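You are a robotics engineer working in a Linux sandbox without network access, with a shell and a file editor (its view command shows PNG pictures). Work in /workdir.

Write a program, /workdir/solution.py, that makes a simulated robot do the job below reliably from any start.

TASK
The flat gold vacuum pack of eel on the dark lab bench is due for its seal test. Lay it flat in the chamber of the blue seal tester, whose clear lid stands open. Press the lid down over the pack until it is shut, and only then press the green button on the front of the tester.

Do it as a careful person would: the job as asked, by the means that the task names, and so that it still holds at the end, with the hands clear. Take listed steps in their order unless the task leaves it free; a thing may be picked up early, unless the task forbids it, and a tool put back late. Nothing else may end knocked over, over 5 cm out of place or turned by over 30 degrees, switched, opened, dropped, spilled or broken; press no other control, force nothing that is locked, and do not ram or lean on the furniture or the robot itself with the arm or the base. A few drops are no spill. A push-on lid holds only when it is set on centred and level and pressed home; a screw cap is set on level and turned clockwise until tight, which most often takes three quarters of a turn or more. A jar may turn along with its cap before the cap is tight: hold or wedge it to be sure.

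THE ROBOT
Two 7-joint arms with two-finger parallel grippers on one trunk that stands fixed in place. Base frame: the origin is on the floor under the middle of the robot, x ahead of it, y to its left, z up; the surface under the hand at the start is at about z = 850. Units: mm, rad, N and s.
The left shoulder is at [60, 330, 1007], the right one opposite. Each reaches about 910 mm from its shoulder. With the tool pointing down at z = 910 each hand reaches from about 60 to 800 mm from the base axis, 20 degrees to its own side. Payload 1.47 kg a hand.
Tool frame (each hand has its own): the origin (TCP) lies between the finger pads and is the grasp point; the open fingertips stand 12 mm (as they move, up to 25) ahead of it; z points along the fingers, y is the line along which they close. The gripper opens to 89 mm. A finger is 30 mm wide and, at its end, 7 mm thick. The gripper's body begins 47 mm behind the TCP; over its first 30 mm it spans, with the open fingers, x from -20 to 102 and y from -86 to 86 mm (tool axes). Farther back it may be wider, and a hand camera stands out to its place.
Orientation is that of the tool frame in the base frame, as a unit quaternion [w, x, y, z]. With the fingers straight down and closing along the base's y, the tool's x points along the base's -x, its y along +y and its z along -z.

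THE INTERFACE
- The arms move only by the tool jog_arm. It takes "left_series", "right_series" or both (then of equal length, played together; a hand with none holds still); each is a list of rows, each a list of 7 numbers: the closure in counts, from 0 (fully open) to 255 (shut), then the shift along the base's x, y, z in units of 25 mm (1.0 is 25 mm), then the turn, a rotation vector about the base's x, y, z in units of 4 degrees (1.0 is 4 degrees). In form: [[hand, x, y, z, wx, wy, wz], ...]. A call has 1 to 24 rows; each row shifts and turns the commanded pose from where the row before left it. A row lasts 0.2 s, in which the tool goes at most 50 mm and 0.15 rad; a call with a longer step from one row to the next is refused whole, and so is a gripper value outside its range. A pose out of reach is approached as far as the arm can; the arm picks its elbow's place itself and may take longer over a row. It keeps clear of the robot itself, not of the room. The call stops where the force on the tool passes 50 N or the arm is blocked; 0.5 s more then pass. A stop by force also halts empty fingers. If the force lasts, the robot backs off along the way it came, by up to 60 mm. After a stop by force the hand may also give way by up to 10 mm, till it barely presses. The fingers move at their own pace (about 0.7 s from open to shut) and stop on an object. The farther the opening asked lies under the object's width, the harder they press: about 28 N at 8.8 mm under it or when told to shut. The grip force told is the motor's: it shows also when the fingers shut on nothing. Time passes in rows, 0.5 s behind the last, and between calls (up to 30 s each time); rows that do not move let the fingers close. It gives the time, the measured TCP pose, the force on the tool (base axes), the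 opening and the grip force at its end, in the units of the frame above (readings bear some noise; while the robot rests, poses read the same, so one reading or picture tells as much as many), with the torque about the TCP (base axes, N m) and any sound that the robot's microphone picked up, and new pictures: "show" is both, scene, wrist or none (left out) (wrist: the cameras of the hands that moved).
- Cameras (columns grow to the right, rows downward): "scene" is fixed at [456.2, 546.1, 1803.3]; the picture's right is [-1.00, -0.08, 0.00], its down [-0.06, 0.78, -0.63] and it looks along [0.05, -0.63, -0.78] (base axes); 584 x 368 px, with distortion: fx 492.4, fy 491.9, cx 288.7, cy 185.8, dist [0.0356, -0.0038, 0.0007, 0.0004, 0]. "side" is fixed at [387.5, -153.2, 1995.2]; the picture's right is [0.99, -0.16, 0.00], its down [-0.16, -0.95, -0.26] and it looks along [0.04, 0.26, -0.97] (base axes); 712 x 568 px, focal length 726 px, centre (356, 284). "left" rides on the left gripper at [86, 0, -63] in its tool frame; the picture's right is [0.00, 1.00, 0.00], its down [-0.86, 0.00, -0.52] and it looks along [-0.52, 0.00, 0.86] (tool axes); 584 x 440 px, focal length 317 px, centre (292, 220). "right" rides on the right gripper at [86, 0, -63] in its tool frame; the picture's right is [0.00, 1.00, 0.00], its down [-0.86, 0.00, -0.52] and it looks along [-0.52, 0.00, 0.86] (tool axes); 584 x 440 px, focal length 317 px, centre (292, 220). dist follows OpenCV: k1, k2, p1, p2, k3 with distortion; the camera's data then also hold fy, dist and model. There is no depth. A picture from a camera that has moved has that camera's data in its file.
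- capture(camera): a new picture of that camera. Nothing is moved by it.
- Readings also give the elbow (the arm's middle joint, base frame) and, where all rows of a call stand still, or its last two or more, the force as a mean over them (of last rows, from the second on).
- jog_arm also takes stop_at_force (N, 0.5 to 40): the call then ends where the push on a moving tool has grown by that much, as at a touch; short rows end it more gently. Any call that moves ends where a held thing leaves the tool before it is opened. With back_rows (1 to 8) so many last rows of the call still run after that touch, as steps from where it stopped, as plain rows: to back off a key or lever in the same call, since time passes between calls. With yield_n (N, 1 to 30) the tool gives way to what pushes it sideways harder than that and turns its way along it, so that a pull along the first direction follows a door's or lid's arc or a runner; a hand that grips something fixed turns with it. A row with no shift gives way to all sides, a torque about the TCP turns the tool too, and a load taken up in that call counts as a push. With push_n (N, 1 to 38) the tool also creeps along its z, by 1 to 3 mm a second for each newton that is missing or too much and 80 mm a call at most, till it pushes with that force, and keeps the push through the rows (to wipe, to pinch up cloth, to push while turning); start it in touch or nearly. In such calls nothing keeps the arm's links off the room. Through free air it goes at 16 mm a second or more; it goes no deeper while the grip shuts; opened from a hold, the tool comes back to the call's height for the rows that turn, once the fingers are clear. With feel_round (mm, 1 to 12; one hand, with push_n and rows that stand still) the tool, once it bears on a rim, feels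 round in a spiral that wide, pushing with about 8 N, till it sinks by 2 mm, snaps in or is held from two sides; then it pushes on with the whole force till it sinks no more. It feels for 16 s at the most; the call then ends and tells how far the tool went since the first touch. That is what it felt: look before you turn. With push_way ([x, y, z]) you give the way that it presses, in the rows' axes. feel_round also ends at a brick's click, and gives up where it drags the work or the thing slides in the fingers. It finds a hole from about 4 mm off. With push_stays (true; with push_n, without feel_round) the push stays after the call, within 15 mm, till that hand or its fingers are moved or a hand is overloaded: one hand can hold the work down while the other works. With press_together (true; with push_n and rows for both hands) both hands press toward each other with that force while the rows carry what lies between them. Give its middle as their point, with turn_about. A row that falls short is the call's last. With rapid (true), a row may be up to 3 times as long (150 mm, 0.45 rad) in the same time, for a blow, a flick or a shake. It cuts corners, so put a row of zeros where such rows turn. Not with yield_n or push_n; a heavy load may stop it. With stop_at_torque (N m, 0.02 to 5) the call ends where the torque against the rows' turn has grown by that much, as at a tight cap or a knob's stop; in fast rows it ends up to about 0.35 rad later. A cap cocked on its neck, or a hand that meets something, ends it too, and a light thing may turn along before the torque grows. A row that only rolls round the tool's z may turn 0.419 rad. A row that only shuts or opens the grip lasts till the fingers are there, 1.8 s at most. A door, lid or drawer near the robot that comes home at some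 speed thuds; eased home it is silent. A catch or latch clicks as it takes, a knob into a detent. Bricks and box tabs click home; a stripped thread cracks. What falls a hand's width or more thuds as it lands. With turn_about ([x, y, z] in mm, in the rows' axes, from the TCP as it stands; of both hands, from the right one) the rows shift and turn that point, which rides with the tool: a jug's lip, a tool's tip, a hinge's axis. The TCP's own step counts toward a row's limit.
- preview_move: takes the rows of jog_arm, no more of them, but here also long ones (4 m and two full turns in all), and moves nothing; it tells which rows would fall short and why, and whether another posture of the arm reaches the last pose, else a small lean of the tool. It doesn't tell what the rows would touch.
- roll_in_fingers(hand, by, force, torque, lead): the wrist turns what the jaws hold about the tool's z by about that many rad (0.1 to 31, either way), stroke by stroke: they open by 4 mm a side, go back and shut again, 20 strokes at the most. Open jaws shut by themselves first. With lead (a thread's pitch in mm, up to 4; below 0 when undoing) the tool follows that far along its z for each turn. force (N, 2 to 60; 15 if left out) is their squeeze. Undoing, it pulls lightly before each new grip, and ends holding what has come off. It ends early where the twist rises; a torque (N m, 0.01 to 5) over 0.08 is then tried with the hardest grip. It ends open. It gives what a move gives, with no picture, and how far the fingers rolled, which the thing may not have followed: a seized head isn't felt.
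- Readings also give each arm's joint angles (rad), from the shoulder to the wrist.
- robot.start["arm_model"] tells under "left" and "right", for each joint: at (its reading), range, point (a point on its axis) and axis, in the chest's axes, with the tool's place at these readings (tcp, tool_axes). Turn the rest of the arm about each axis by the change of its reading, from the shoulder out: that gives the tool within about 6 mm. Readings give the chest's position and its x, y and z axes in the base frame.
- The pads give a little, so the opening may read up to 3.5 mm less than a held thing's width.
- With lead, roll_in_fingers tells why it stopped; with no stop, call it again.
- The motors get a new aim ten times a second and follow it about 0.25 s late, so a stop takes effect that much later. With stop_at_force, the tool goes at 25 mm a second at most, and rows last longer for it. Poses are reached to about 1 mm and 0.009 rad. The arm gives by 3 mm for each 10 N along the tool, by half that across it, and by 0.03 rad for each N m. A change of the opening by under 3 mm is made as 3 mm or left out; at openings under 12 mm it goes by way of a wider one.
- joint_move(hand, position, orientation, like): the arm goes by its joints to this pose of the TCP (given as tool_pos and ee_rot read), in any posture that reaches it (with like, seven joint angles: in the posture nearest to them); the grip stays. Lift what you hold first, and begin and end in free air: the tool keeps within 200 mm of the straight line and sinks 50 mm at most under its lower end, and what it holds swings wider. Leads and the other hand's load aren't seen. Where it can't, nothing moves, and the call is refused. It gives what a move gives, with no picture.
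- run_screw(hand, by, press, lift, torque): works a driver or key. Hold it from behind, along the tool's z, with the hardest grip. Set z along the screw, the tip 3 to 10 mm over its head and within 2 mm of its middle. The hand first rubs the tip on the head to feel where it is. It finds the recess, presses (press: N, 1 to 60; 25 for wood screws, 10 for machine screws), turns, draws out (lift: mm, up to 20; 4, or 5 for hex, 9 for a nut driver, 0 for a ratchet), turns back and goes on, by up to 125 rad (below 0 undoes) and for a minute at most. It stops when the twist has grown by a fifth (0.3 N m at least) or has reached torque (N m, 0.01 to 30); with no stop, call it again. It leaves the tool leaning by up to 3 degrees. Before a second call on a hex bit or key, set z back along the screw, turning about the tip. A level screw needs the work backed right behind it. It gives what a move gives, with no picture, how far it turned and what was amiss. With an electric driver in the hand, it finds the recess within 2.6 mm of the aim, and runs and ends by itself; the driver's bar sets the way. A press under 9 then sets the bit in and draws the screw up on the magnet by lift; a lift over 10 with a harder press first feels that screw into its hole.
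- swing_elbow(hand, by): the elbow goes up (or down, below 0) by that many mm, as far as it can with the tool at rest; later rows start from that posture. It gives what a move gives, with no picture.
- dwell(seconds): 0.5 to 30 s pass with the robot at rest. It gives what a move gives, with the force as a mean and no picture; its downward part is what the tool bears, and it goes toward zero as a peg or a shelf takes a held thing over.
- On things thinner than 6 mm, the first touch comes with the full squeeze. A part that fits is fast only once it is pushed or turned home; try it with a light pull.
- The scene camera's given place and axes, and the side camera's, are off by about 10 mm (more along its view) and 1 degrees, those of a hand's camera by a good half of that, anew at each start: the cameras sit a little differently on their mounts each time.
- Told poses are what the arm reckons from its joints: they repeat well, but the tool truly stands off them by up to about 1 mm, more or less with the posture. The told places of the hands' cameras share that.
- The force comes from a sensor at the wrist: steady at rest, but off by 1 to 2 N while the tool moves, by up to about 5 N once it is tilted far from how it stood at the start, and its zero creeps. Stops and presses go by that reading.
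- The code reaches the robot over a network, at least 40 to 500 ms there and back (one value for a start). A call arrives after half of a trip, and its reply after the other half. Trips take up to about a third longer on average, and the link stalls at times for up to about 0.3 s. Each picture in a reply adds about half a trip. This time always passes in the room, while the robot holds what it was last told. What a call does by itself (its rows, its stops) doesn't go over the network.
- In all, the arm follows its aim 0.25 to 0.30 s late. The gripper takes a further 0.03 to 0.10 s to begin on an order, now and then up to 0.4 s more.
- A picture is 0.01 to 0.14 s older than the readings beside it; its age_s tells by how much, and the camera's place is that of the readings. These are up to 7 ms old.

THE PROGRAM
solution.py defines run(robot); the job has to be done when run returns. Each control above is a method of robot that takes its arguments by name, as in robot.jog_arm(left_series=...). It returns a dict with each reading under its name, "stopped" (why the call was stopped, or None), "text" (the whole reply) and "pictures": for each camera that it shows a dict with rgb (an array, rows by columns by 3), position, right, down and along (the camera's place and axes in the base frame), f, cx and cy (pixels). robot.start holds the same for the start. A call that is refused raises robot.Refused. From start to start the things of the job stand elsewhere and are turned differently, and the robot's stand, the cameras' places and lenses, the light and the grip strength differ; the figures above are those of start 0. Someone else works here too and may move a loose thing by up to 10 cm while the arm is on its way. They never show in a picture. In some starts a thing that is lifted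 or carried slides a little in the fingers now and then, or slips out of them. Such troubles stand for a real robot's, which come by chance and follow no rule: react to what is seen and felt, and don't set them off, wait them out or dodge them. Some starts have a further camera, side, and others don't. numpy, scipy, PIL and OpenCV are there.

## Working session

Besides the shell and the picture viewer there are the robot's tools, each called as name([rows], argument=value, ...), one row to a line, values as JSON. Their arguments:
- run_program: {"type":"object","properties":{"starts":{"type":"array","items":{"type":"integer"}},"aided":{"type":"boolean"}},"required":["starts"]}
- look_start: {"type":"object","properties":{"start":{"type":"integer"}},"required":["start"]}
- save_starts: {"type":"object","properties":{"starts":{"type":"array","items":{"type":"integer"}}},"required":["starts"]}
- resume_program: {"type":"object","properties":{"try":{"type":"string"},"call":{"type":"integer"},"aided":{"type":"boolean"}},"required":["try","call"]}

Start 0 reads:
time: 0.0
left_tool_pos: [327.1, 329.7, 1229.3]
left_ee_rot: [0.0, 0.0, 1.0, 0.0]
left_contact_force: [0.0, 0.0, 0.0]
left_moment: [0.0, 0.0, 0.0]
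left_finger_gap: 88.7
left_gripper_force: 0.0
left_joint angles: [-1.059, -0.703, 0.499, 1.73, 0.353, 2.026, 2.635]
left_elbow: [5.9, 182.9, 1260.0]
right_tool_pos: [327.0, -330.1, 1229.5]
right_ee_rot: [0.0, 0.0, 1.0, 0.0]
right_contact_force: [0.0, 0.0, 0.0]
right_moment: [0.0, 0.0, 0.0]
right_finger_gap: 88.7
right_gripper_force: 0.1
right_joint angles: [-0.714, -0.607, 0.37, 1.745, 0.225, 1.963, 2.822]
right_elbow: [-23.9, -233.1, 1276.1]
chest position: [0.2, -0.0, 1006.9]
chest axes: [[1.0, 0.0, 0.0], [0.0, 1.0, 0.0], [0.0, 0.0, 1.0]]
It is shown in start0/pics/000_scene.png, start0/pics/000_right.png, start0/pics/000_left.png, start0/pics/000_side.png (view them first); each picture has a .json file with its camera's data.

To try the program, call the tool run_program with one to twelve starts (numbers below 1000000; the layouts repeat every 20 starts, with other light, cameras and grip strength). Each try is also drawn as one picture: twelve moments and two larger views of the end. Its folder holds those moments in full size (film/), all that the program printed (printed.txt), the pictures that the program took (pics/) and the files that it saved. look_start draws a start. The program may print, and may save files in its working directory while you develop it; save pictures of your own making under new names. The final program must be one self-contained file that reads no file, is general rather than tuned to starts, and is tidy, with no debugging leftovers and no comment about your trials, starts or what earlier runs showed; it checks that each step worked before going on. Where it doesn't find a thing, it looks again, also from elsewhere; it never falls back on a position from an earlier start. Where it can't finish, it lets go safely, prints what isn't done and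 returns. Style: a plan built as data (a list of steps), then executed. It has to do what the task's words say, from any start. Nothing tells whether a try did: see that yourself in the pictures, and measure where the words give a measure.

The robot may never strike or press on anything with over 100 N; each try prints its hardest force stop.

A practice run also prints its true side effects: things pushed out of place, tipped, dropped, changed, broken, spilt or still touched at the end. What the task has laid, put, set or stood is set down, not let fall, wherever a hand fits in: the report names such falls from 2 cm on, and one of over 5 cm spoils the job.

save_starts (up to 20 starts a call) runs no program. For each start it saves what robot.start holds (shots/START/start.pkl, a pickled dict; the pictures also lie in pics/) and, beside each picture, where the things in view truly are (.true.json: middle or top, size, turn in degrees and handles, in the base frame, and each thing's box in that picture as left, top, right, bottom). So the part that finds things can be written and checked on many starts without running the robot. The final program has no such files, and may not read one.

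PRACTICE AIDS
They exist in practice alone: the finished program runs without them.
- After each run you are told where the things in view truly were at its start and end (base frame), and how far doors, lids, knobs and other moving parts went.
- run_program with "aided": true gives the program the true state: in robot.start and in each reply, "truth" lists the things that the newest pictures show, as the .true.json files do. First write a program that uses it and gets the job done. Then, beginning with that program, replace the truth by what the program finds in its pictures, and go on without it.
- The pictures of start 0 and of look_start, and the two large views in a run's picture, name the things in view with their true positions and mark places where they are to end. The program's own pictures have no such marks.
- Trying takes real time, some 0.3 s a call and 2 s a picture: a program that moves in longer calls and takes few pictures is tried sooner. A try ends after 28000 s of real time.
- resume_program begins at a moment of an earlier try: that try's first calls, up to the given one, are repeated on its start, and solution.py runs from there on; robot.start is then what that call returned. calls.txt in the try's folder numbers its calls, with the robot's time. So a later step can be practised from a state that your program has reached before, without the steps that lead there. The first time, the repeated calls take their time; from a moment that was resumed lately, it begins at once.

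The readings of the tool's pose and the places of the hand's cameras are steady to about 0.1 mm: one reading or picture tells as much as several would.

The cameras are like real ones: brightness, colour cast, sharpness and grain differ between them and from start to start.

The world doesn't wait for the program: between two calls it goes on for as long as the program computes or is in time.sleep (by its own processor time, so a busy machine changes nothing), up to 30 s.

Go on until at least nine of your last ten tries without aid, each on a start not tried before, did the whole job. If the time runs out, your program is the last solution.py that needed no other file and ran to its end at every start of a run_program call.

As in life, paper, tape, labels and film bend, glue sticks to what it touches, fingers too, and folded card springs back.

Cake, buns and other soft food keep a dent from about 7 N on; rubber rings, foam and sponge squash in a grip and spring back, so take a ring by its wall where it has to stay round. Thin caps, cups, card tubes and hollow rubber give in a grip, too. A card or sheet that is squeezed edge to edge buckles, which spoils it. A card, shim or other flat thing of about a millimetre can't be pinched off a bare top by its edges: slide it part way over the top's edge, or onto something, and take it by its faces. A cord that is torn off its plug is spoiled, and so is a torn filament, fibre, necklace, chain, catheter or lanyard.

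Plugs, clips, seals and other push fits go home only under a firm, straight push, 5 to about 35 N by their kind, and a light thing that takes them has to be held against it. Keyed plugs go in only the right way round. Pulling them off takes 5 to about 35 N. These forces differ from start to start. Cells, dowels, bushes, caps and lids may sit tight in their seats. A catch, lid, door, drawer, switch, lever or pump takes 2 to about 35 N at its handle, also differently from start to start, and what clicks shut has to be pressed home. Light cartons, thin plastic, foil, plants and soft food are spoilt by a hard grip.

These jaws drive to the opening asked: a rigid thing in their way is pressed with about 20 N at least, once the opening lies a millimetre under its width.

```bash
cd /workdir; ls -laR . | head -50; cat start0/pics/*.json | head -150
```

```text
.:
total 16
drwxr-xr-x  4 agent agent 4096 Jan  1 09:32 .
drwxr-xr-x 22 root  root  4096 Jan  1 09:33 ..
drwxr-xr-x  2 agent agent 4096 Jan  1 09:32 pics
drwxr-xr-x  3 agent agent 4096 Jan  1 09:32 start0

./pics:
total 8
drwxr-xr-x 2 agent agent 4096 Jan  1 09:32 .
drwxr-xr-x 4 agent agent 4096 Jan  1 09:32 ..

./start0:
total 12
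drwxr-xr-x 3 agent agent 4096 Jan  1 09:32 .
drwxr-xr-x 4 agent agent 4096 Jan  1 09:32 ..
drwxr-xr-x 2 agent agent 4096 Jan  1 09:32 pics

./start0/pics:
total 1496
drwxr-xr-x 2 agent agent   4096 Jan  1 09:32 .
drwxr-xr-x 3 agent agent   4096 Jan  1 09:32 ..
-rw-r--r-- 1 agent agent    193 Jan  1  1970 000_left.json
-rw-r--r-- 1 agent agent 358149 Jan  1  1970 000_left.png
-rw-r--r-- 1 agent agent    196 Jan  1  1970 000_right.json
-rw-r--r-- 1 agent agent 299704 Jan  1  1970 000_right.png
-rw-r--r-- 1 agent agent    274 Jan  1  1970 000_scene.json
-rw-r--r-- 1 agent agent 313044 Jan  1  1970 000_scene.png
-rw-r--r-- 1 agent agent    197 Jan  1  1970 000_side.json
-rw-r--r-- 1 agent agent 527966 Jan  1  1970 000_side.png
{"position": [241.1, 329.5, 1291.9], "right": [0.0019, 1.0, -0.0013], "down": [0.8566, -0.0009, 0.516], "along": [0.516, -0.0021, -0.8566], "f": 317.0, "cx": 292.0, "cy": 220.0, "age_s": 0.045}{"position": [239.3, -329.7, 1292.2], "right": [0.0012, 1.0, -0.0008], "down": [0.8565, -0.0006, 0.5161], "along": [0.5161, -0.0013, -0.8565], "f": 317.0, "cx": 292.0, "cy": 220.0, "age_s": 0.041}{"position": [456.2, 546.1, 1803.3], "right": [-0.9967, -0.0813, 0.0], "down": [-0.0632, 0.7754, -0.6283], "along": [0.0511, -0.6262, -0.778], "f": 492.4, "cx": 288.7, "cy": 185.8, "fy": 491.9, "dist": [0.0356, -0.0038, 0.0007, 0.0004, 0], "model": "radial", "age_s": 0.044}{"position": [387.5, -153.2, 1995.2], "right": [0.9868, -0.1618, 0.0], "down": [-0.1563, -0.9532, -0.2587], "along": [0.0419, 0.2553, -0.9659], "f": 726.5, "cx": 356.0, "cy": 284.0, "age_s": 0.066}
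```

View /workdir/start0/pics/000_scene.png

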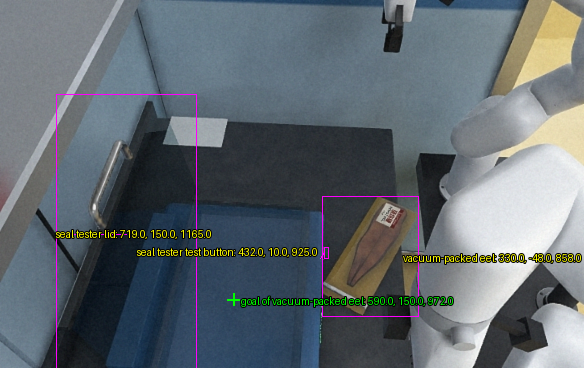

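View /workdir/start0/pics/000_side.png

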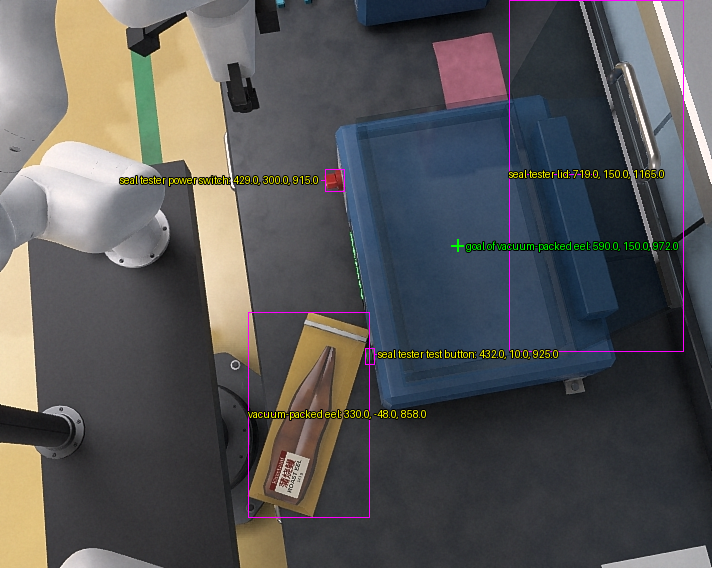

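View /workdir/start0/pics/000_left.png

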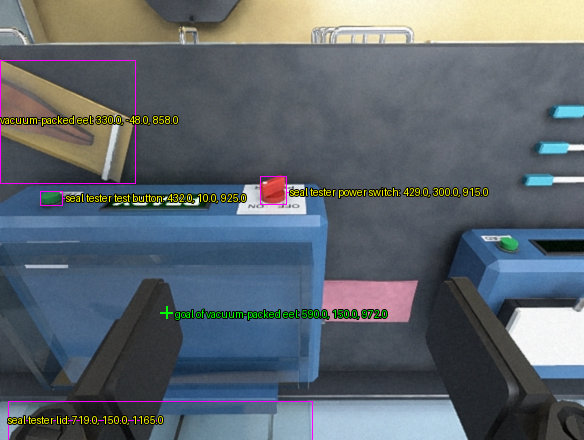

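View /workdir/start0/pics/000_right.png

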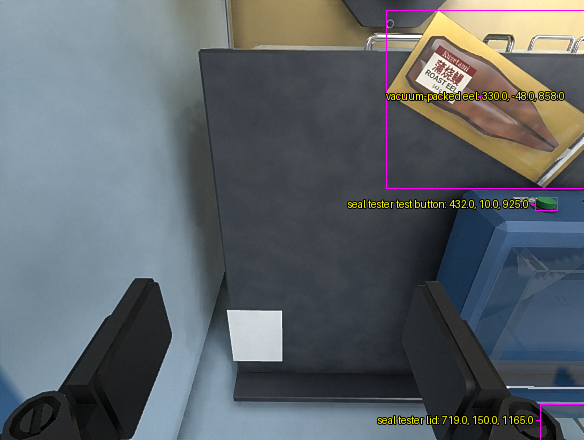

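save_starts(starts=[0,1,2,3,4,5,6,7,8,9,10,11,12,13,14,15,16,17,18,19])

```text
shots/0: start.pkl, pics/000_scene.true.json, pics/000_right.true.json, pics/000_left.true.json, pics/000_side.true.json
shots/1: start.pkl, pics/000_scene.true.json, pics/000_right.true.json, pics/000_left.true.json, pics/000_side.true.json
shots/2: start.pkl, pics/000_scene.true.json, pics/000_right.true.json, pics/000_left.true.json, pics/000_side.true.json
shots/3: start.pkl, pics/000_scene.true.json, pics/000_right.true.json, pics/000_left.true.json, pics/000_side.true.json
shots/4: start.pkl, pics/000_scene.true.json, pics/000_right.true.json, pics/000_left.true.json, pics/000_side.true.json
shots/5: start.pkl, pics/000_scene.true.json, pics/000_right.true.json, pics/000_left.true.json, pics/000_side.true.json
shots/6: start.pkl, pics/000_scene.true.json, pics/000_right.true.json, pics/000_left.true.json, pics/000_side.true.json
shots/7: start.pkl, pics/000_scene.true.json, pics/000_right.true.json, pics/000_left.true.json, pics/000_side.true.json
shots/8: start.pkl, pics/000_scene.true.json, pics/000_right.true.json, pics/000_left.true.json, pics/000_side.true.json
shots/9: start.pkl, pics/000_scene.true.json, pics/000_right.true.json, pics/000_left.true.json, pics/000_side.true.json
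shots/10: start.pkl, pics/000_scene.true.json, pics/000_right.true.json, pics/000_left.true.json, pics/000_side.true.json
shots/11: start.pkl, pics/000_scene.true.json, pics/000_right.true.json, pics/000_left.true.json, pics/000_side.true.json
shots/12: start.pkl, pics/000_scene.true.json, pics/000_right.true.json, pics/000_left.true.json, pics/000_side.true.json
shots/13: start.pkl, pics/000_scene.true.json, pics/000_right.true.json, pics/000_left.true.json, pics/000_side.true.json
shots/14: start.pkl, pics/000_scene.true.json, pics/000_right.true.json, pics/000_left.true.json, pics/000_side.true.json
shots/15: start.pkl, pics/000_scene.true.json, pics/000_right.true.json, pics/000_left.true.json, pics/000_side.true.json
shots/16: start.pkl, pics/000_scene.true.json, pics/000_right.true.json, pics/000_left.true.json, pics/000_side.true.json
shots/17: start.pkl, pics/000_scene.true.json, pics/000_right.true.json, pics/000_left.true.json, pics/000_side.true.json
shots/18: start.pkl, pics/000_scene.true.json, pics/000_right.true.json, pics/000_left.true.json, pics/000_side.true.json
shots/19: start.pkl, pics/000_scene.true.json, pics/000_right.true.json, pics/000_left.true.json, pics/000_side.true.json
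```

```bash
cd /workdir; ls shots/0 shots/0/pics; cat shots/0/pics/000_scene.true.json; echo; cat shots/0/pics/000_side.true.json; echo; python3 -c "
import pickle
d=pickle.load(open('shots/0/start.pkl','rb'))
for k,v in d.items():
    if k=='pictures':
        for c,p in v.items(): print(c,{a:(b.shape if a=='rgb' else b) for a,b in p.items()})
    else: print(k,':',v)
"; nproc; free -g; python3 -c "import cv2,scipy,numpy,sys;print(cv2.__version__,scipy.__version__,numpy.__version__,sys.version)"; pip list 2>/dev/null
```

```text
shots/0:
pics
start.pkl

shots/0/pics:
000_left.json
000_left.png
000_left.true.json
000_right.json
000_right.png
000_right.true.json
000_scene.json
000_scene.png
000_scene.true.json
000_side.json
000_side.png
000_side.true.json
{"time_s": 0.0, "things": [{"name": "vacuum-packed eel", "centre": [330.0, -48.0, 858.0], "size": [300.0, 104.0, 16.0], "yaw": 63.0, "tilt": 0, "foot_top_z": [850.0, 866.0], "box": [322, 196, 418, 316]}, {"name": "seal tester chamber", "top": [590.0, 150.0, 972.0], "size": [360.0, 200.0], "yaw": -90.0}, {"name": "seal tester lid", "centre": [719.0, 150.0, 1165.0], "handles": [[735.0, 150.0, 1318.0]], "moves": "turns", "axis": [0.0, 1.0, 0.0], "pivot": [715.0, 150.0, 1040.0], "now": 96.0, "shut_open": [0.0, 96.0], "box": [56, 94, 196, 374]}, {"name": "seal tester test button", "centre": [432.0, 10.0, 925.0], "handles": [[428.0, 10.0, 925.0]], "moves": "slides", "axis": [1.0, 0.0, 0.0], "now": -0.0, "shut_open": [0.0, 4.0], "box": [324, 247, 328, 258]}, {"name": "seal tester power switch", "centre": [429.0, 300.0, 915.0], "handles": [[421.0, 300.0, 915.0]], "moves": "turns", "axis": [1.0, 0.0, 0.0], "pivot": [440.0, 300.0, 915.0], "now": 90.0, "shut_open": [0.0, 90.0]}]}
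{"time_s": 0.0, "things": [{"name": "vacuum-packed eel", "centre": [330.0, -48.0, 858.0], "size": [300.0, 104.0, 16.0], "yaw": 63.0, "tilt": 0, "foot_top_z": [850.0, 866.0], "box": [248, 312, 369, 517]}, {"name": "seal tester chamber", "top": [590.0, 150.0, 972.0], "size": [360.0, 200.0], "yaw": -90.0}, {"name": "seal tester lid", "centre": [719.0, 150.0, 1165.0], "handles": [[735.0, 150.0, 1318.0]], "moves": "turns", "axis": [0.0, 1.0, 0.0], "pivot": [715.0, 150.0, 1040.0], "now": 96.0, "shut_open": [0.0, 96.0], "box": [509, 0, 683, 351]}, {"name": "seal tester test button", "centre": [432.0, 10.0, 925.0], "handles": [[428.0, 10.0, 925.0]], "moves": "slides", "axis": [1.0, 0.0, 0.0], "now": -0.0, "shut_open": [0.0, 4.0], "box": [365, 348, 374, 364]}, {"name": "seal tester power switch", "centre": [429.0, 300.0, 915.0], "handles": [[421.0, 300.0, 915.0]], "moves": "turns", "axis": [1.0, 0.0, 0.0], "pivot": [440.0, 300.0, 915.0], "now": 90.0, "shut_open": [0.0, 90.0], "box": [325, 169, 344, 191]}]}
stopped : None
text : time: 0.0
left_tool_pos: [327.1, 329.7, 1229.3]
left_ee_rot: [0.0, 0.0, 1.0, 0.0]
left_contact_force: [0.0, 0.0, 0.0]
left_moment: [0.0, 0.0, 0.0]
left_finger_gap: 88.7
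left_gripper_force: 0.0
left_joint angles: [-1.059, -0.703, 0.499, 1.73, 0.353, 2.026, 2.635]
left_elbow: [5.9, 182.9, 1260.0]
right_tool_pos: [327.0, -330.1, 1229.5]
right_ee_rot: [0.0, 0.0, 1.0, 0.0]
right_contact_force: [0.0, 0.0, 0.0]
right_moment: [0.0, 0.0, 0.0]
right_finger_gap: 88.7
right_gripper_force: 0.1
right_joint angles: [-0.714, -0.607, 0.37, 1.745, 0.225, 1.963, 2.822]
right_elbow: [-23.9, -233.1, 1276.1]
chest position: [0.2, -0.0, 1006.9]
chest axes: [[1.0, 0.0, 0.0], [0.0, 1.0, 0.0], [0.0, 0.0, 1.0]]
time : 0.0
left_tool_pos : [327.1, 329.7, 1229.3]
left_ee_rot : [0.0, 0.0, 1.0, 0.0]
left_contact_force : [0.0, 0.0, 0.0]
left_moment : [0.0, 0.0, 0.0]
left_finger_gap : 88.7
left_gripper_force : 0.0
left_joint angles : [-1.059, -0.703, 0.499, 1.73, 0.353, 2.026, 2.635]
left_elbow : [5.9, 182.9, 1260.0]
right_tool_pos : [327.0, -330.1, 1229.5]
right_ee_rot : [0.0, 0.0, 1.0, 0.0]
right_contact_force : [0.0, 0.0, 0.0]
right_moment : [0.0, 0.0, 0.0]
right_finger_gap : 88.7
right_gripper_force : 0.1
right_joint angles : [-0.714, -0.607, 0.37, 1.745, 0.225, 1.963, 2.822]
right_elbow : [-23.9, -233.1, 1276.1]
chest position : [0.2, -0.0, 1006.9]
chest axes : [[1.0, 0.0, 0.0], [0.0, 1.0, 0.0], [0.0, 0.0, 1.0]]
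scene {'position': array([ 456.2,  546.1, 1803.3]), 'right': array([-0.9967, -0.0813,  0.    ]), 'down': array([-0.0632,  0.7754, -0.6283]), 'along': array([ 0.0511, -0.6262, -0.778 ]), 'f': 492.4, 'cx': 288.7, 'cy': 185.8, 'fy': 491.9, 'dist': array([ 0.0356, -0.0038,  0.0007,  0.0004,  0.    ]), 'model': 'radial', 'age_s': 0.044, 'rgb': (368, 584, 3)}
right {'position': array([ 239.3, -329.7, 1292.2]), 'right': array([ 1.2e-03,  1.0e+00, -8.0e-04]), 'down': array([ 8.565e-01, -6.000e-04,  5.161e-01]), 'along': array([ 0.5161, -0.0013, -0.8565]), 'f': 317.0, 'cx': 292.0, 'cy': 220.0, 'age_s': 0.041, 'rgb': (440, 584, 3)}
left {'position': array([ 241.1,  329.5, 1291.9]), 'right': array([ 0.0019,  1.    , -0.0013]), 'down': array([ 0.8566, -0.0009,  0.516 ]), 'along': array([ 0.516 , -0.0021, -0.8566]), 'f': 317.0, 'cx': 292.0, 'cy': 220.0, 'age_s': 0.045, 'rgb': (440, 584, 3)}
side {'position': array([ 387.5, -153.2, 1995.2]), 'right': array([ 0.9868, -0.1618,  0.    ]), 'down': array([-0.1563, -0.9532, -0.2587]), 'along': array([ 0.0419,  0.2553, -0.9659]), 'f': 726.5, 'cx': 356.0, 'cy': 284.0, 'age_s': 0.066, 'rgb': (568, 712, 3)}
arm_model : {'left': {'at': [-1.05994, -0.70302, 0.49951, 1.72962, 0.35221, 2.02703, 2.6358], 'range': [[-3.05433, 3.05433], [-2.02458, 2.05949], [-3.05433, 3.05433], [-0.05236, 3.15905], [-3.05433, 3.05433], [-1.65806, 3.10669], [-3.05433, 3.05433]], 'point': [[60.0, 330.0, 0.0], [60.0, 330.0, 0.0], [-32.6, 164.7, 223.5], [6.5, 183.1, 253.3], [260.6, 293.1, 469.3], [260.6, 293.1, 469.3], [327.1, 329.9, 372.2]], 'axis': [[0.0, 0.0, -1.0], [-0.8723, 0.489, 0.0], [0.3161, 0.564, -0.7629], [-0.587, 0.748, 0.3097], [-0.7859, -0.4347, -0.4397], [-0.484, 0.8751, -0.0002], [0.0008, 0.0006, 1.0]], 'slides': [False, False, False, False, False, False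, False], 'tcp': [326.9, 329.8, 222.4], 'tool_axes': [[-1.0, 0.0005, 0.0008], [0.0005, 1.0, -0.0006], [-0.0008, -0.0006, -1.0]]}, 'right': {'at': [-0.71349, -0.60755, 0.36914, 1.74515, 0.22462, 1.96297, 2.82272], 'range': [[-3.05433, 3.05433], [-2.02458, 2.05949], [-3.05433, 3.05433], [-0.05236, 3.15905], [-3.05433, 3.05433], [-1.65806, 3.10669], [-3.05433, 3.05433]], 'point': [[60.0, -330.0, 0.0], [60.0, -330.0, 0.0], [-66.5, -220.5, 240.6], [-23.7, -232.5, 268.5], [255.0, -306.3, 469.1], [255.0, -306.3, 469.1], [327.1, -330.1, 372.1]], 'axis': [[0.0, 0.0, 1.0], [0.6545, 0.7561, 0.0], [-0.4316, 0.3736, 0.8211], [0.3864, 0.899, -0.206], [0.8777, -0.2897, 0.3818], [0.3135, 0.9496, -0.0002], [-0.0006, 0.0, -1.0]], 'slides': [False, False, False, False, False, False, False], 'tcp': [327.0, -330.1, 222.3], 'tool_axes': [[-1.0, 0.0, 0.0006], [0.0, 1.0, 0.0], [-0.0006, 0.0, -1.0]]}}
2
               total        used        free      shared  buff/cache   available
Mem:               3           0           3           0           0           3
Swap:              0           0           0
4.12.0 1.16.1 2.3.5 3.13.15 (main, Aug  5 2026, 12:25:43) [GCC 15.3.0]
```

```bash
cd /workdir; cat > summ.py <<'E'
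import pickle,json,glob,numpy as np
for s in range(20):
    d=pickle.load(open(f'shots/{s}/start.pkl','rb'))
    T={}
    for f in glob.glob(f'shots/{s}/pics/*.true.json'):
        for t in json.load(open(f))['things']: T[t['name']]=t
    print('---',s,list(d['pictures']), d['left_tool_pos'],d['right_tool_pos'],d['chest position'], 'scene',d['pictures']['scene']['position'])
    for n,t in T.items():
        print('   ',n,{k:v for k,v in t.items() if k not in('name','box','moves','tilt')})
E
python3 summ.py
```

```text
--- 0 ['scene', 'right', 'left', 'side'] [327.1, 329.7, 1229.3] [327.0, -330.1, 1229.5] [0.2, -0.0, 1006.9] scene [ 456.2  546.1 1803.3]
    vacuum-packed eel {'centre': [330.0, -48.0, 858.0], 'size': [300.0, 104.0, 16.0], 'yaw': 63.0, 'foot_top_z': [850.0, 866.0]}
    seal tester chamber {'top': [590.0, 150.0, 972.0], 'size': [360.0, 200.0], 'yaw': -90.0}
    seal tester lid {'centre': [719.0, 150.0, 1165.0], 'handles': [[735.0, 150.0, 1318.0]], 'axis': [0.0, 1.0, 0.0], 'pivot': [715.0, 150.0, 1040.0], 'now': 96.0, 'shut_open': [0.0, 96.0]}
    seal tester test button {'centre': [432.0, 10.0, 925.0], 'handles': [[428.0, 10.0, 925.0]], 'axis': [1.0, 0.0, 0.0], 'now': -0.0, 'shut_open': [0.0, 4.0]}
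    seal tester power switch {'centre': [429.0, 300.0, 915.0], 'handles': [[421.0, 300.0, 915.0]], 'axis': [1.0, 0.0, 0.0], 'pivot': [440.0, 300.0, 915.0], 'now': 90.0, 'shut_open': [0.0, 90.0]}
--- 1 ['scene', 'right', 'left', 'side'] [327.3, 330.5, 1229.5] [326.3, -330.3, 1228.9] [0.1, -0.0, 1006.9] scene [ 191.5  468.4 1891.9]
    vacuum-packed eel {'centre': [304.0, -166.0, 858.0], 'size': [300.0, 104.0, 16.0], 'yaw': -85.0, 'foot_top_z': [850.0, 866.0]}
    seal tester chamber {'top': [590.0, 50.0, 972.0], 'size': [360.0, 200.0], 'yaw': -90.0}
    seal tester lid {'centre': [719.0, 50.0, 1165.0], 'handles': [[735.0, 50.0, 1318.0]], 'axis': [0.0, 1.0, 0.0], 'pivot': [715.0, 50.0, 1040.0], 'now': 96.0, 'shut_open': [0.0, 96.0]}
    seal tester test button {'centre': [432.0, -90.0, 925.0], 'handles': [[428.0, -90.0, 925.0]], 'axis': [1.0, 0.0, 0.0], 'now': -0.0, 'shut_open': [0.0, 4.0]}
    seal tester power switch {'centre': [429.0, 200.0, 915.0], 'handles': [[421.0, 200.0, 915.0]], 'axis': [1.0, 0.0, 0.0], 'pivot': [440.0, 200.0, 915.0], 'now': 90.0, 'shut_open': [0.0, 90.0]}
    swab reader read button {'centre': [512.0, 540.0, 920.0], 'handles': [[508.0, 540.0, 920.0]], 'axis': [1.0, 0.0, 0.0], 'now': -0.0, 'shut_open': [0.0, 4.0]}
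--- 2 ['scene', 'right', 'left', 'side'] [326.8, 330.1, 1229.4] [326.9, -330.5, 1229.3] [-0.1, 0.0, 1007.1] scene [ 428.4  715.8 1765.4]
    vacuum-packed eel {'centre': [420.0, 222.0, 858.0], 'size': [300.0, 104.0, 16.0], 'yaw': -87.0, 'foot_top_z': [850.0, 866.0]}
    seal tester chamber {'top': [640.0, 100.0, 972.0], 'size': [360.0, 200.0], 'yaw': -90.0}
    seal tester lid {'centre': [769.0, 100.0, 1165.0], 'handles': [[785.0, 100.0, 1318.0]], 'axis': [0.0, 1.0, 0.0], 'pivot': [765.0, 100.0, 1040.0], 'now': 96.0, 'shut_open': [0.0, 96.0]}
    seal tester test button {'centre': [482.0, -40.0, 925.0], 'handles': [[478.0, -40.0, 925.0]], 'axis': [1.0, 0.0, 0.0], 'now': -0.0, 'shut_open': [0.0, 4.0]}
    seal tester power switch {'centre': [479.0, 250.0, 915.0], 'handles': [[471.0, 250.0, 915.0]], 'axis': [1.0, 0.0, 0.0], 'pivot': [490.0, 250.0, 915.0], 'now': 90.0, 'shut_open': [0.0, 90.0]}
--- 3 ['scene', 'right', 'left', 'side'] [327.1, 330.2, 1229.6] [326.2, -329.9, 1229.0] [0.2, 0.0, 1006.9] scene [ 477.9  712.5 1740.4]
    vacuum-packed eel {'centre': [455.0, -274.0, 858.0], 'size': [300.0, 104.0, 16.0], 'yaw': -39.0, 'foot_top_z': [850.0, 866.0]}
    seal tester chamber {'top': [640.0, 50.0, 972.0], 'size': [360.0, 200.0], 'yaw': -90.0}
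    seal tester lid {'centre': [769.0, 50.0, 1165.0], 'handles': [[785.0, 50.0, 1318.0]], 'axis': [0.0, 1.0, 0.0], 'pivot': [765.0, 50.0, 1040.0], 'now': 96.0, 'shut_open': [0.0, 96.0]}
    seal tester test button {'centre': [482.0, -90.0, 925.0], 'handles': [[478.0, -90.0, 925.0]], 'axis': [1.0, 0.0, 0.0], 'now': -0.0, 'shut_open': [0.0, 4.0]}
    seal tester power switch {'centre': [479.0, 200.0, 915.0], 'handles': [[471.0, 200.0, 915.0]], 'axis': [1.0, 0.0, 0.0], 'pivot': [490.0, 200.0, 915.0], 'now': 90.0, 'shut_open': [0.0, 90.0]}
    swab reader read button {'centre': [562.0, 540.0, 920.0], 'handles': [[558.0, 540.0, 920.0]], 'axis': [1.0, 0.0, 0.0], 'now': -0.0, 'shut_open': [0.0, 4.0]}
--- 4 ['scene', 'right', 'left', 'side'] [326.8, 329.9, 1230.1] [327.0, -330.0, 1229.2] [0.1, 0.1, 1006.8] scene [ 505.9  487.7 1867.5]
    vacuum-packed eel {'centre': [465.0, -165.0, 858.0], 'size': [300.0, 104.0, 16.0], 'yaw': 1.0, 'foot_top_z': [850.0, 866.0]}
    seal tester chamber {'top': [640.0, 150.0, 972.0], 'size': [360.0, 200.0], 'yaw': -90.0}
    seal tester lid {'centre': [769.0, 150.0, 1165.0], 'handles': [[785.0, 150.0, 1318.0]], 'axis': [0.0, 1.0, 0.0], 'pivot': [765.0, 150.0, 1040.0], 'now': 96.0, 'shut_open': [0.0, 96.0]}
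    seal tester test button {'centre': [482.0, 10.0, 925.0], 'handles': [[478.0, 10.0, 925.0]], 'axis': [1.0, 0.0, 0.0], 'now': -0.0, 'shut_open': [0.0, 4.0]}
    seal tester power switch {'centre': [479.0, 300.0, 915.0], 'handles': [[471.0, 300.0, 915.0]], 'axis': [1.0, 0.0, 0.0], 'pivot': [490.0, 300.0, 915.0], 'now': 90.0, 'shut_open': [0.0, 90.0]}
--- 5 ['scene', 'right', 'left', 'side'] [327.1, 330.2, 1229.5] [327.1, -329.9, 1229.4] [-0.1, 0.0, 1007.1] scene [ 379.2  619.5 1798.9]
    vacuum-packed eel {'centre': [432.0, -207.0, 858.0], 'size': [300.0, 104.0, 16.0], 'yaw': -119.0, 'foot_top_z': [850.0, 866.0]}
    seal tester chamber {'top': [690.0, 50.0, 972.0], 'size': [360.0, 200.0], 'yaw': -90.0}
    seal tester lid {'centre': [819.0, 50.0, 1165.0], 'handles': [[835.0, 50.0, 1318.0]], 'axis': [0.0, 1.0, 0.0], 'pivot': [815.0, 50.0, 1040.0], 'now': 96.0, 'shut_open': [0.0, 96.0]}
    seal tester test button {'centre': [532.0, -90.0, 925.0], 'handles': [[528.0, -90.0, 925.0]], 'axis': [1.0, 0.0, 0.0], 'now': -0.0, 'shut_open': [0.0, 4.0]}
    seal tester power switch {'centre': [529.0, 200.0, 915.0], 'handles': [[521.0, 200.0, 915.0]], 'axis': [1.0, 0.0, 0.0], 'pivot': [540.0, 200.0, 915.0], 'now': 90.0, 'shut_open': [0.0, 90.0]}
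--- 6 ['scene', 'right', 'left', 'side'] [326.8, 329.7, 1230.0] [327.1, -330.3, 1229.3] [0.2, -0.1, 1007.0] scene [ 495.6  513.5 1825.8]
    vacuum-packed eel {'centre': [327.0, -70.0, 858.0], 'size': [300.0, 104.0, 16.0], 'yaw': 68.0, 'foot_top_z': [850.0, 866.0]}
    seal tester chamber {'top': [590.0, 150.0, 972.0], 'size': [360.0, 200.0], 'yaw': -90.0}
    seal tester lid {'centre': [719.0, 150.0, 1165.0], 'handles': [[735.0, 150.0, 1318.0]], 'axis': [0.0, 1.0, 0.0], 'pivot': [715.0, 150.0, 1040.0], 'now': 96.0, 'shut_open': [0.0, 96.0]}
    seal tester test button {'centre': [432.0, 10.0, 925.0], 'handles': [[428.0, 10.0, 925.0]], 'axis': [1.0, 0.0, 0.0], 'now': -0.0, 'shut_open': [0.0, 4.0]}
    seal tester power switch {'centre': [429.0, 300.0, 915.0], 'handles': [[421.0, 300.0, 915.0]], 'axis': [1.0, 0.0, 0.0], 'pivot': [440.0, 300.0, 915.0], 'now': 90.0, 'shut_open': [0.0, 90.0]}
--- 7 ['scene', 'right', 'left', 'side'] [327.2, 330.4, 1229.6] [327.2, -329.8, 1229.1] [0.0, -0.1, 1007.0] scene [ 519.4  722.3 1691.9]
    vacuum-packed eel {'centre': [426.0, -165.0, 858.0], 'size': [300.0, 104.0, 16.0], 'yaw': 119.0, 'foot_top_z': [850.0, 866.0]}
    seal tester chamber {'top': [640.0, 150.0, 972.0], 'size': [360.0, 200.0], 'yaw': -90.0}
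    seal tester lid {'centre': [769.0, 150.0, 1165.0], 'handles': [[785.0, 150.0, 1318.0]], 'axis': [0.0, 1.0, 0.0], 'pivot': [765.0, 150.0, 1040.0], 'now': 96.0, 'shut_open': [0.0, 96.0]}
    seal tester test button {'centre': [482.0, 10.0, 925.0], 'handles': [[478.0, 10.0, 925.0]], 'axis': [1.0, 0.0, 0.0], 'now': -0.0, 'shut_open': [0.0, 4.0]}
    seal tester power switch {'centre': [479.0, 300.0, 915.0], 'handles': [[471.0, 300.0, 915.0]], 'axis': [1.0, 0.0, 0.0], 'pivot': [490.0, 300.0, 915.0], 'now': 90.0, 'shut_open': [0.0, 90.0]}
--- 8 ['scene', 'right', 'left', 'side'] [326.7, 329.6, 1229.3] [326.9, -330.1, 1229.2] [-0.1, 0.2, 1007.0] scene [ 327.8  996.  1776.8]
    vacuum-packed eel {'centre': [384.0, -50.0, 858.0], 'size': [300.0, 104.0, 16.0], 'yaw': 120.0, 'foot_top_z': [850.0, 866.0]}
    seal tester chamber {'top': [640.0, 100.0, 972.0], 'size': [360.0, 200.0], 'yaw': -90.0}
    seal tester lid {'centre': [769.0, 100.0, 1165.0], 'handles': [[785.0, 100.0, 1318.0]], 'axis': [0.0, 1.0, 0.0], 'pivot': [765.0, 100.0, 1040.0], 'now': 96.0, 'shut_open': [0.0, 96.0]}
    seal tester test button {'centre': [482.0, -40.0, 925.0], 'handles': [[478.0, -40.0, 925.0]], 'axis': [1.0, 0.0, 0.0], 'now': -0.0, 'shut_open': [0.0, 4.0]}
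    seal tester power switch {'centre': [479.0, 250.0, 915.0], 'handles': [[471.0, 250.0, 915.0]], 'axis': [1.0, 0.0, 0.0], 'pivot': [490.0, 250.0, 915.0], 'now': 90.0, 'shut_open': [0.0, 90.0]}
--- 9 ['scene', 'right', 'left', 'side'] [326.9, 330.2, 1229.4] [326.8, -329.8, 1229.4] [-0.1, -0.0, 1007.0] scene [-390.5  536.1 1887.7]
    vacuum-packed eel {'centre': [298.0, -3.0, 858.0], 'size': [300.0, 104.0, 16.0], 'yaw': 93.0, 'foot_top_z': [850.0, 866.0]}
    seal tester chamber {'top': [590.0, 150.0, 972.0], 'size': [360.0, 200.0], 'yaw': -90.0}
    seal tester lid {'centre': [719.0, 150.0, 1165.0], 'handles': [[735.0, 150.0, 1318.0]], 'axis': [0.0, 1.0, 0.0], 'pivot': [715.0, 150.0, 1040.0], 'now': 96.0, 'shut_open': [0.0, 96.0]}
    seal tester test button {'centre': [432.0, 10.0, 925.0], 'handles': [[428.0, 10.0, 925.0]], 'axis': [1.0, 0.0, 0.0], 'now': -0.0, 'shut_open': [0.0, 4.0]}
    seal tester power switch {'centre': [429.0, 300.0, 915.0], 'handles': [[421.0, 300.0, 915.0]], 'axis': [1.0, 0.0, 0.0], 'pivot': [440.0, 300.0, 915.0], 'now': 90.0, 'shut_open': [0.0, 90.0]}
--- 10 ['scene', 'right', 'left', 'side'] [434.0, 330.5, 1228.7] [327.6, -330.0, 1229.5] [-0.0, 0.1, 1006.9] scene [-163.8  429.8 2178.5]
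    vacuum-packed eel {'centre': [331.0, 105.0, 858.0], 'size': [300.0, 104.0, 16.0], 'yaw': -116.0, 'foot_top_z': [850.0, 866.0]}
    seal tester chamber {'top': [590.0, 150.0, 972.0], 'size': [360.0, 200.0], 'yaw': -90.0}
    seal tester lid {'centre': [719.0, 150.0, 1165.0], 'handles': [[735.0, 150.0, 1318.0]], 'axis': [0.0, 1.0, 0.0], 'pivot': [715.0, 150.0, 1040.0], 'now': 96.0, 'shut_open': [0.0, 96.0]}
    seal tester test button {'centre': [432.0, 10.0, 925.0], 'handles': [[428.0, 10.0, 925.0]], 'axis': [1.0, 0.0, 0.0], 'now': -0.0, 'shut_open': [0.0, 4.0]}
    seal tester power switch {'centre': [429.0, 300.0, 915.0], 'handles': [[421.0, 300.0, 915.0]], 'axis': [1.0, 0.0, 0.0], 'pivot': [440.0, 300.0, 915.0], 'now': 90.0, 'shut_open': [0.0, 90.0]}
    swab reader read button {'centre': [512.0, 640.0, 920.0], 'handles': [[508.0, 640.0, 920.0]], 'axis': [1.0, 0.0, 0.0], 'now': -0.0, 'shut_open': [0.0, 4.0]}
--- 11 ['scene', 'right', 'left', 'side'] [326.9, 330.0, 1229.7] [326.9, -330.4, 1229.6] [0.2, 0.0, 1007.1] scene [ 302.9  808.5 1659.8]
    vacuum-packed eel {'centre': [426.0, 229.0, 858.0], 'size': [300.0, 104.0, 16.0], 'yaw': -70.0, 'foot_top_z': [850.0, 866.0]}
    seal tester chamber {'top': [690.0, 150.0, 972.0], 'size': [360.0, 200.0], 'yaw': -90.0}
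    seal tester lid {'centre': [819.0, 150.0, 1165.0], 'handles': [[835.0, 150.0, 1318.0]], 'axis': [0.0, 1.0, 0.0], 'pivot': [815.0, 150.0, 1040.0], 'now': 96.0, 'shut_open': [0.0, 96.0]}
    seal tester test button {'centre': [532.0, 10.0, 925.0], 'handles': [[528.0, 10.0, 925.0]], 'axis': [1.0, 0.0, 0.0], 'now': -0.0, 'shut_open': [0.0, 4.0]}
    seal tester power switch {'centre': [529.0, 300.0, 915.0], 'handles': [[521.0, 300.0, 915.0]], 'axis': [1.0, 0.0, 0.0], 'pivot': [540.0, 300.0, 915.0], 'now': 90.0, 'shut_open': [0.0, 90.0]}
--- 12 ['scene', 'right', 'left', 'side'] [327.2, 330.6, 1229.9] [326.8, -330.5, 1229.9] [-0.0, 0.0, 1006.9] scene [ -75.9  386.5 1711.7]
    vacuum-packed eel {'centre': [380.0, -106.0, 858.0], 'size': [300.0, 104.0, 16.0], 'yaw': -113.0, 'foot_top_z': [850.0, 866.0]}
    seal tester chamber {'top': [640.0, 150.0, 972.0], 'size': [360.0, 200.0], 'yaw': -90.0}
    seal tester lid {'centre': [769.0, 150.0, 1165.0], 'handles': [[785.0, 150.0, 1318.0]], 'axis': [0.0, 1.0, 0.0], 'pivot': [765.0, 150.0, 1040.0], 'now': 96.0, 'shut_open': [0.0, 96.0]}
    seal tester test button {'centre': [482.0, 10.0, 925.0], 'handles': [[478.0, 10.0, 925.0]], 'axis': [1.0, 0.0, 0.0], 'now': -0.0, 'shut_open': [0.0, 4.0]}
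    seal tester power switch {'centre': [479.0, 300.0, 915.0], 'handles': [[471.0, 300.0, 915.0]], 'axis': [1.0, 0.0, 0.0], 'pivot': [490.0, 300.0, 915.0], 'now': 90.0, 'shut_open': [0.0, 90.0]}
--- 13 ['scene', 'right', 'left', 'side'] [327.0, 330.3, 1229.4] [327.2, -329.8, 1229.6] [-0.1, -0.0, 1007.2] scene [ 474.2  699.9 1666.6]
    vacuum-packed eel {'centre': [388.0, -132.0, 858.0], 'size': [300.0, 104.0, 16.0], 'yaw': -95.0, 'foot_top_z': [850.0, 866.0]}
    seal tester chamber {'top': [640.0, 100.0, 972.0], 'size': [360.0, 200.0], 'yaw': -90.0}
    seal tester lid {'centre': [769.0, 100.0, 1165.0], 'handles': [[785.0, 100.0, 1318.0]], 'axis': [0.0, 1.0, 0.0], 'pivot': [765.0, 100.0, 1040.0], 'now': 96.0, 'shut_open': [0.0, 96.0]}
    seal tester test button {'centre': [482.0, -40.0, 925.0], 'handles': [[478.0, -40.0, 925.0]], 'axis': [1.0, 0.0, 0.0], 'now': -0.0, 'shut_open': [0.0, 4.0]}
    seal tester power switch {'centre': [479.0, 250.0, 915.0], 'handles': [[471.0, 250.0, 915.0]], 'axis': [1.0, 0.0, 0.0], 'pivot': [490.0, 250.0, 915.0], 'now': 90.0, 'shut_open': [0.0, 90.0]}
--- 14 ['scene', 'right', 'left', 'side'] [327.0, 331.0, 1229.1] [327.2, -330.1, 1229.8] [-0.0, -0.1, 1007.1] scene [  50.8 -489.4 1754.1]
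    vacuum-packed eel {'centre': [375.0, -87.0, 858.0], 'size': [300.0, 104.0, 16.0], 'yaw': -77.0, 'foot_top_z': [850.0, 866.0]}
    seal tester chamber {'top': [590.0, 50.0, 972.0], 'size': [360.0, 200.0], 'yaw': -90.0}
    seal tester lid {'centre': [719.0, 50.0, 1165.0], 'handles': [[735.0, 50.0, 1318.0]], 'axis': [0.0, 1.0, 0.0], 'pivot': [715.0, 50.0, 1040.0], 'now': 96.0, 'shut_open': [0.0, 96.0]}
    seal tester test button {'centre': [432.0, -90.0, 925.0], 'handles': [[428.0, -90.0, 925.0]], 'axis': [1.0, 0.0, 0.0], 'now': -0.0, 'shut_open': [0.0, 4.0]}
    seal tester power switch {'centre': [429.0, 200.0, 915.0], 'handles': [[421.0, 200.0, 915.0]], 'axis': [1.0, 0.0, 0.0], 'pivot': [440.0, 200.0, 915.0], 'now': 90.0, 'shut_open': [0.0, 90.0]}
    swab reader read button {'centre': [512.0, 540.0, 920.0], 'handles': [[508.0, 540.0, 920.0]], 'axis': [1.0, 0.0, 0.0], 'now': -0.0, 'shut_open': [0.0, 4.0]}
--- 15 ['scene', 'right', 'left', 'side'] [327.0, 330.4, 1229.6] [327.4, -330.3, 1229.4] [0.0, 0.1, 1007.0] scene [ 505.3  655.3 1782.8]
    vacuum-packed eel {'centre': [396.0, -229.0, 858.0], 'size': [300.0, 104.0, 16.0], 'yaw': 46.0, 'foot_top_z': [850.0, 866.0]}
    seal tester chamber {'top': [640.0, 100.0, 972.0], 'size': [360.0, 200.0], 'yaw': -90.0}
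    seal tester lid {'centre': [769.0, 100.0, 1165.0], 'handles': [[785.0, 100.0, 1318.0]], 'axis': [0.0, 1.0, 0.0], 'pivot': [765.0, 100.0, 1040.0], 'now': 96.0, 'shut_open': [0.0, 96.0]}
    seal tester test button {'centre': [482.0, -40.0, 925.0], 'handles': [[478.0, -40.0, 925.0]], 'axis': [1.0, 0.0, 0.0], 'now': -0.0, 'shut_open': [0.0, 4.0]}
    seal tester power switch {'centre': [479.0, 250.0, 915.0], 'handles': [[471.0, 250.0, 915.0]], 'axis': [1.0, 0.0, 0.0], 'pivot': [490.0, 250.0, 915.0], 'now': 90.0, 'shut_open': [0.0, 90.0]}
--- 16 ['scene', 'right', 'left', 'side'] [327.4, 330.0, 1229.7] [327.4, -329.9, 1229.0] [-0.1, -0.0, 1006.8] scene [-143.8  441.3 2152.7]
    vacuum-packed eel {'centre': [354.0, -162.0, 858.0], 'size': [300.0, 104.0, 16.0], 'yaw': 180.0, 'foot_top_z': [850.0, 866.0]}
    seal tester chamber {'top': [590.0, 150.0, 972.0], 'size': [360.0, 200.0], 'yaw': -90.0}
    seal tester lid {'centre': [719.0, 150.0, 1165.0], 'handles': [[735.0, 150.0, 1318.0]], 'axis': [0.0, 1.0, 0.0], 'pivot': [715.0, 150.0, 1040.0], 'now': 96.0, 'shut_open': [0.0, 96.0]}
    seal tester test button {'centre': [432.0, 10.0, 925.0], 'handles': [[428.0, 10.0, 925.0]], 'axis': [1.0, 0.0, 0.0], 'now': -0.0, 'shut_open': [0.0, 4.0]}
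    seal tester power switch {'centre': [429.0, 300.0, 915.0], 'handles': [[421.0, 300.0, 915.0]], 'axis': [1.0, 0.0, 0.0], 'pivot': [440.0, 300.0, 915.0], 'now': 90.0, 'shut_open': [0.0, 90.0]}
--- 17 ['scene', 'right', 'left', 'side'] [327.3, 329.7, 1230.0] [326.7, -330.6, 1229.8] [-0.1, 0.1, 1006.9] scene [ -84.7 -498.9 1734.7]
    vacuum-packed eel {'centre': [403.0, -212.0, 858.0], 'size': [300.0, 104.0, 16.0], 'yaw': -12.0, 'foot_top_z': [850.0, 866.0]}
    seal tester chamber {'top': [590.0, 100.0, 972.0], 'size': [360.0, 200.0], 'yaw': -90.0}
    seal tester lid {'centre': [719.0, 100.0, 1165.0], 'handles': [[735.0, 100.0, 1318.0]], 'axis': [0.0, 1.0, 0.0], 'pivot': [715.0, 100.0, 1040.0], 'now': 96.0, 'shut_open': [0.0, 96.0]}
    seal tester test button {'centre': [432.0, -40.0, 925.0], 'handles': [[428.0, -40.0, 925.0]], 'axis': [1.0, 0.0, 0.0], 'now': -0.0, 'shut_open': [0.0, 4.0]}
    seal tester power switch {'centre': [429.0, 250.0, 915.0], 'handles': [[421.0, 250.0, 915.0]], 'axis': [1.0, 0.0, 0.0], 'pivot': [440.0, 250.0, 915.0], 'now': 90.0, 'shut_open': [0.0, 90.0]}
    swab reader read button {'centre': [512.0, 590.0, 920.0], 'handles': [[508.0, 590.0, 920.0]], 'axis': [1.0, 0.0, 0.0], 'now': -0.0, 'shut_open': [0.0, 4.0]}
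--- 18 ['scene', 'right', 'left', 'side'] [327.4, 330.6, 1229.4] [327.1, -330.0, 1229.8] [-0.0, 0.0, 1007.1] scene [ -77.2  587.5 2077.4]
    vacuum-packed eel {'centre': [335.0, -78.0, 858.0], 'size': [300.0, 104.0, 16.0], 'yaw': -120.0, 'foot_top_z': [850.0, 866.0]}
    seal tester chamber {'top': [590.0, 50.0, 972.0], 'size': [360.0, 200.0], 'yaw': -90.0}
    seal tester lid {'centre': [719.0, 50.0, 1165.0], 'handles': [[735.0, 50.0, 1318.0]], 'axis': [0.0, 1.0, 0.0], 'pivot': [715.0, 50.0, 1040.0], 'now': 96.0, 'shut_open': [0.0, 96.0]}
    seal tester test button {'centre': [432.0, -90.0, 925.0], 'handles': [[428.0, -90.0, 925.0]], 'axis': [1.0, 0.0, 0.0], 'now': -0.0, 'shut_open': [0.0, 4.0]}
    seal tester power switch {'centre': [429.0, 200.0, 915.0], 'handles': [[421.0, 200.0, 915.0]], 'axis': [1.0, 0.0, 0.0], 'pivot': [440.0, 200.0, 915.0], 'now': 90.0, 'shut_open': [0.0, 90.0]}
    swab reader read button {'centre': [512.0, 540.0, 920.0], 'handles': [[508.0, 540.0, 920.0]], 'axis': [1.0, 0.0, 0.0], 'now': -0.0, 'shut_open': [0.0, 4.0]}
--- 19 ['scene', 'right', 'left', 'side'] [327.5, 330.5, 1229.8] [327.5, -329.8, 1230.2] [0.1, 0.1, 1007.0] scene [ 392.2  744.2 1680.3]
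    vacuum-packed eel {'centre': [394.0, 175.0, 858.0], 'size': [300.0, 104.0, 16.0], 'yaw': -85.0, 'foot_top_z': [850.0, 866.0]}
    seal tester chamber {'top': [640.0, 100.0, 972.0], 'size': [360.0, 200.0], 'yaw': -90.0}
    seal tester lid {'centre': [769.0, 100.0, 1165.0], 'handles': [[785.0, 100.0, 1318.0]], 'axis': [0.0, 1.0, 0.0], 'pivot': [765.0, 100.0, 1040.0], 'now': 96.0, 'shut_open': [0.0, 96.0]}
    seal tester test button {'centre': [482.0, -40.0, 925.0], 'handles': [[478.0, -40.0, 925.0]], 'axis': [1.0, 0.0, 0.0], 'now': -0.0, 'shut_open': [0.0, 4.0]}
    seal tester power switch {'centre': [479.0, 250.0, 915.0], 'handles': [[471.0, 250.0, 915.0]], 'axis': [1.0, 0.0, 0.0], 'pivot': [490.0, 250.0, 915.0], 'now': 90.0, 'shut_open': [0.0, 90.0]}
```

```bash
cd /workdir; mkdir -p v; cat > mont.py <<'E'
import pickle,numpy as np,cv2
def tile(s):
    d=pickle.load(open(f'shots/{s}/start.pkl','rb'))
    ims=[]
    for c in ['scene','side','right','left']:
        if c in d['pictures']:
            im=d['pictures'][c]['rgb']; h,w=im.shape[:2]; k=min(480/w,360/h)
            im=cv2.resize(im,(int(w*k),int(h*k)),interpolation=cv2.INTER_AREA)
            o=np.zeros((360,480,3),np.uint8); o[:im.shape[0],:im.shape[1]]=im
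        else: o=np.zeros((360,480,3),np.uint8)
        cv2.putText(o,f'{s} {c}',(5,20),0,0.6,(255,0,255),2)
        ims.append(o)
    return np.hstack(ims)
for g in range(5):
    cv2.imwrite(f'v/m{g}.png',np.vstack([tile(s) for s in range(4*g,4*g+4)])[...,::-1])
E
python3 mont.py
```

```text
(no output)
```

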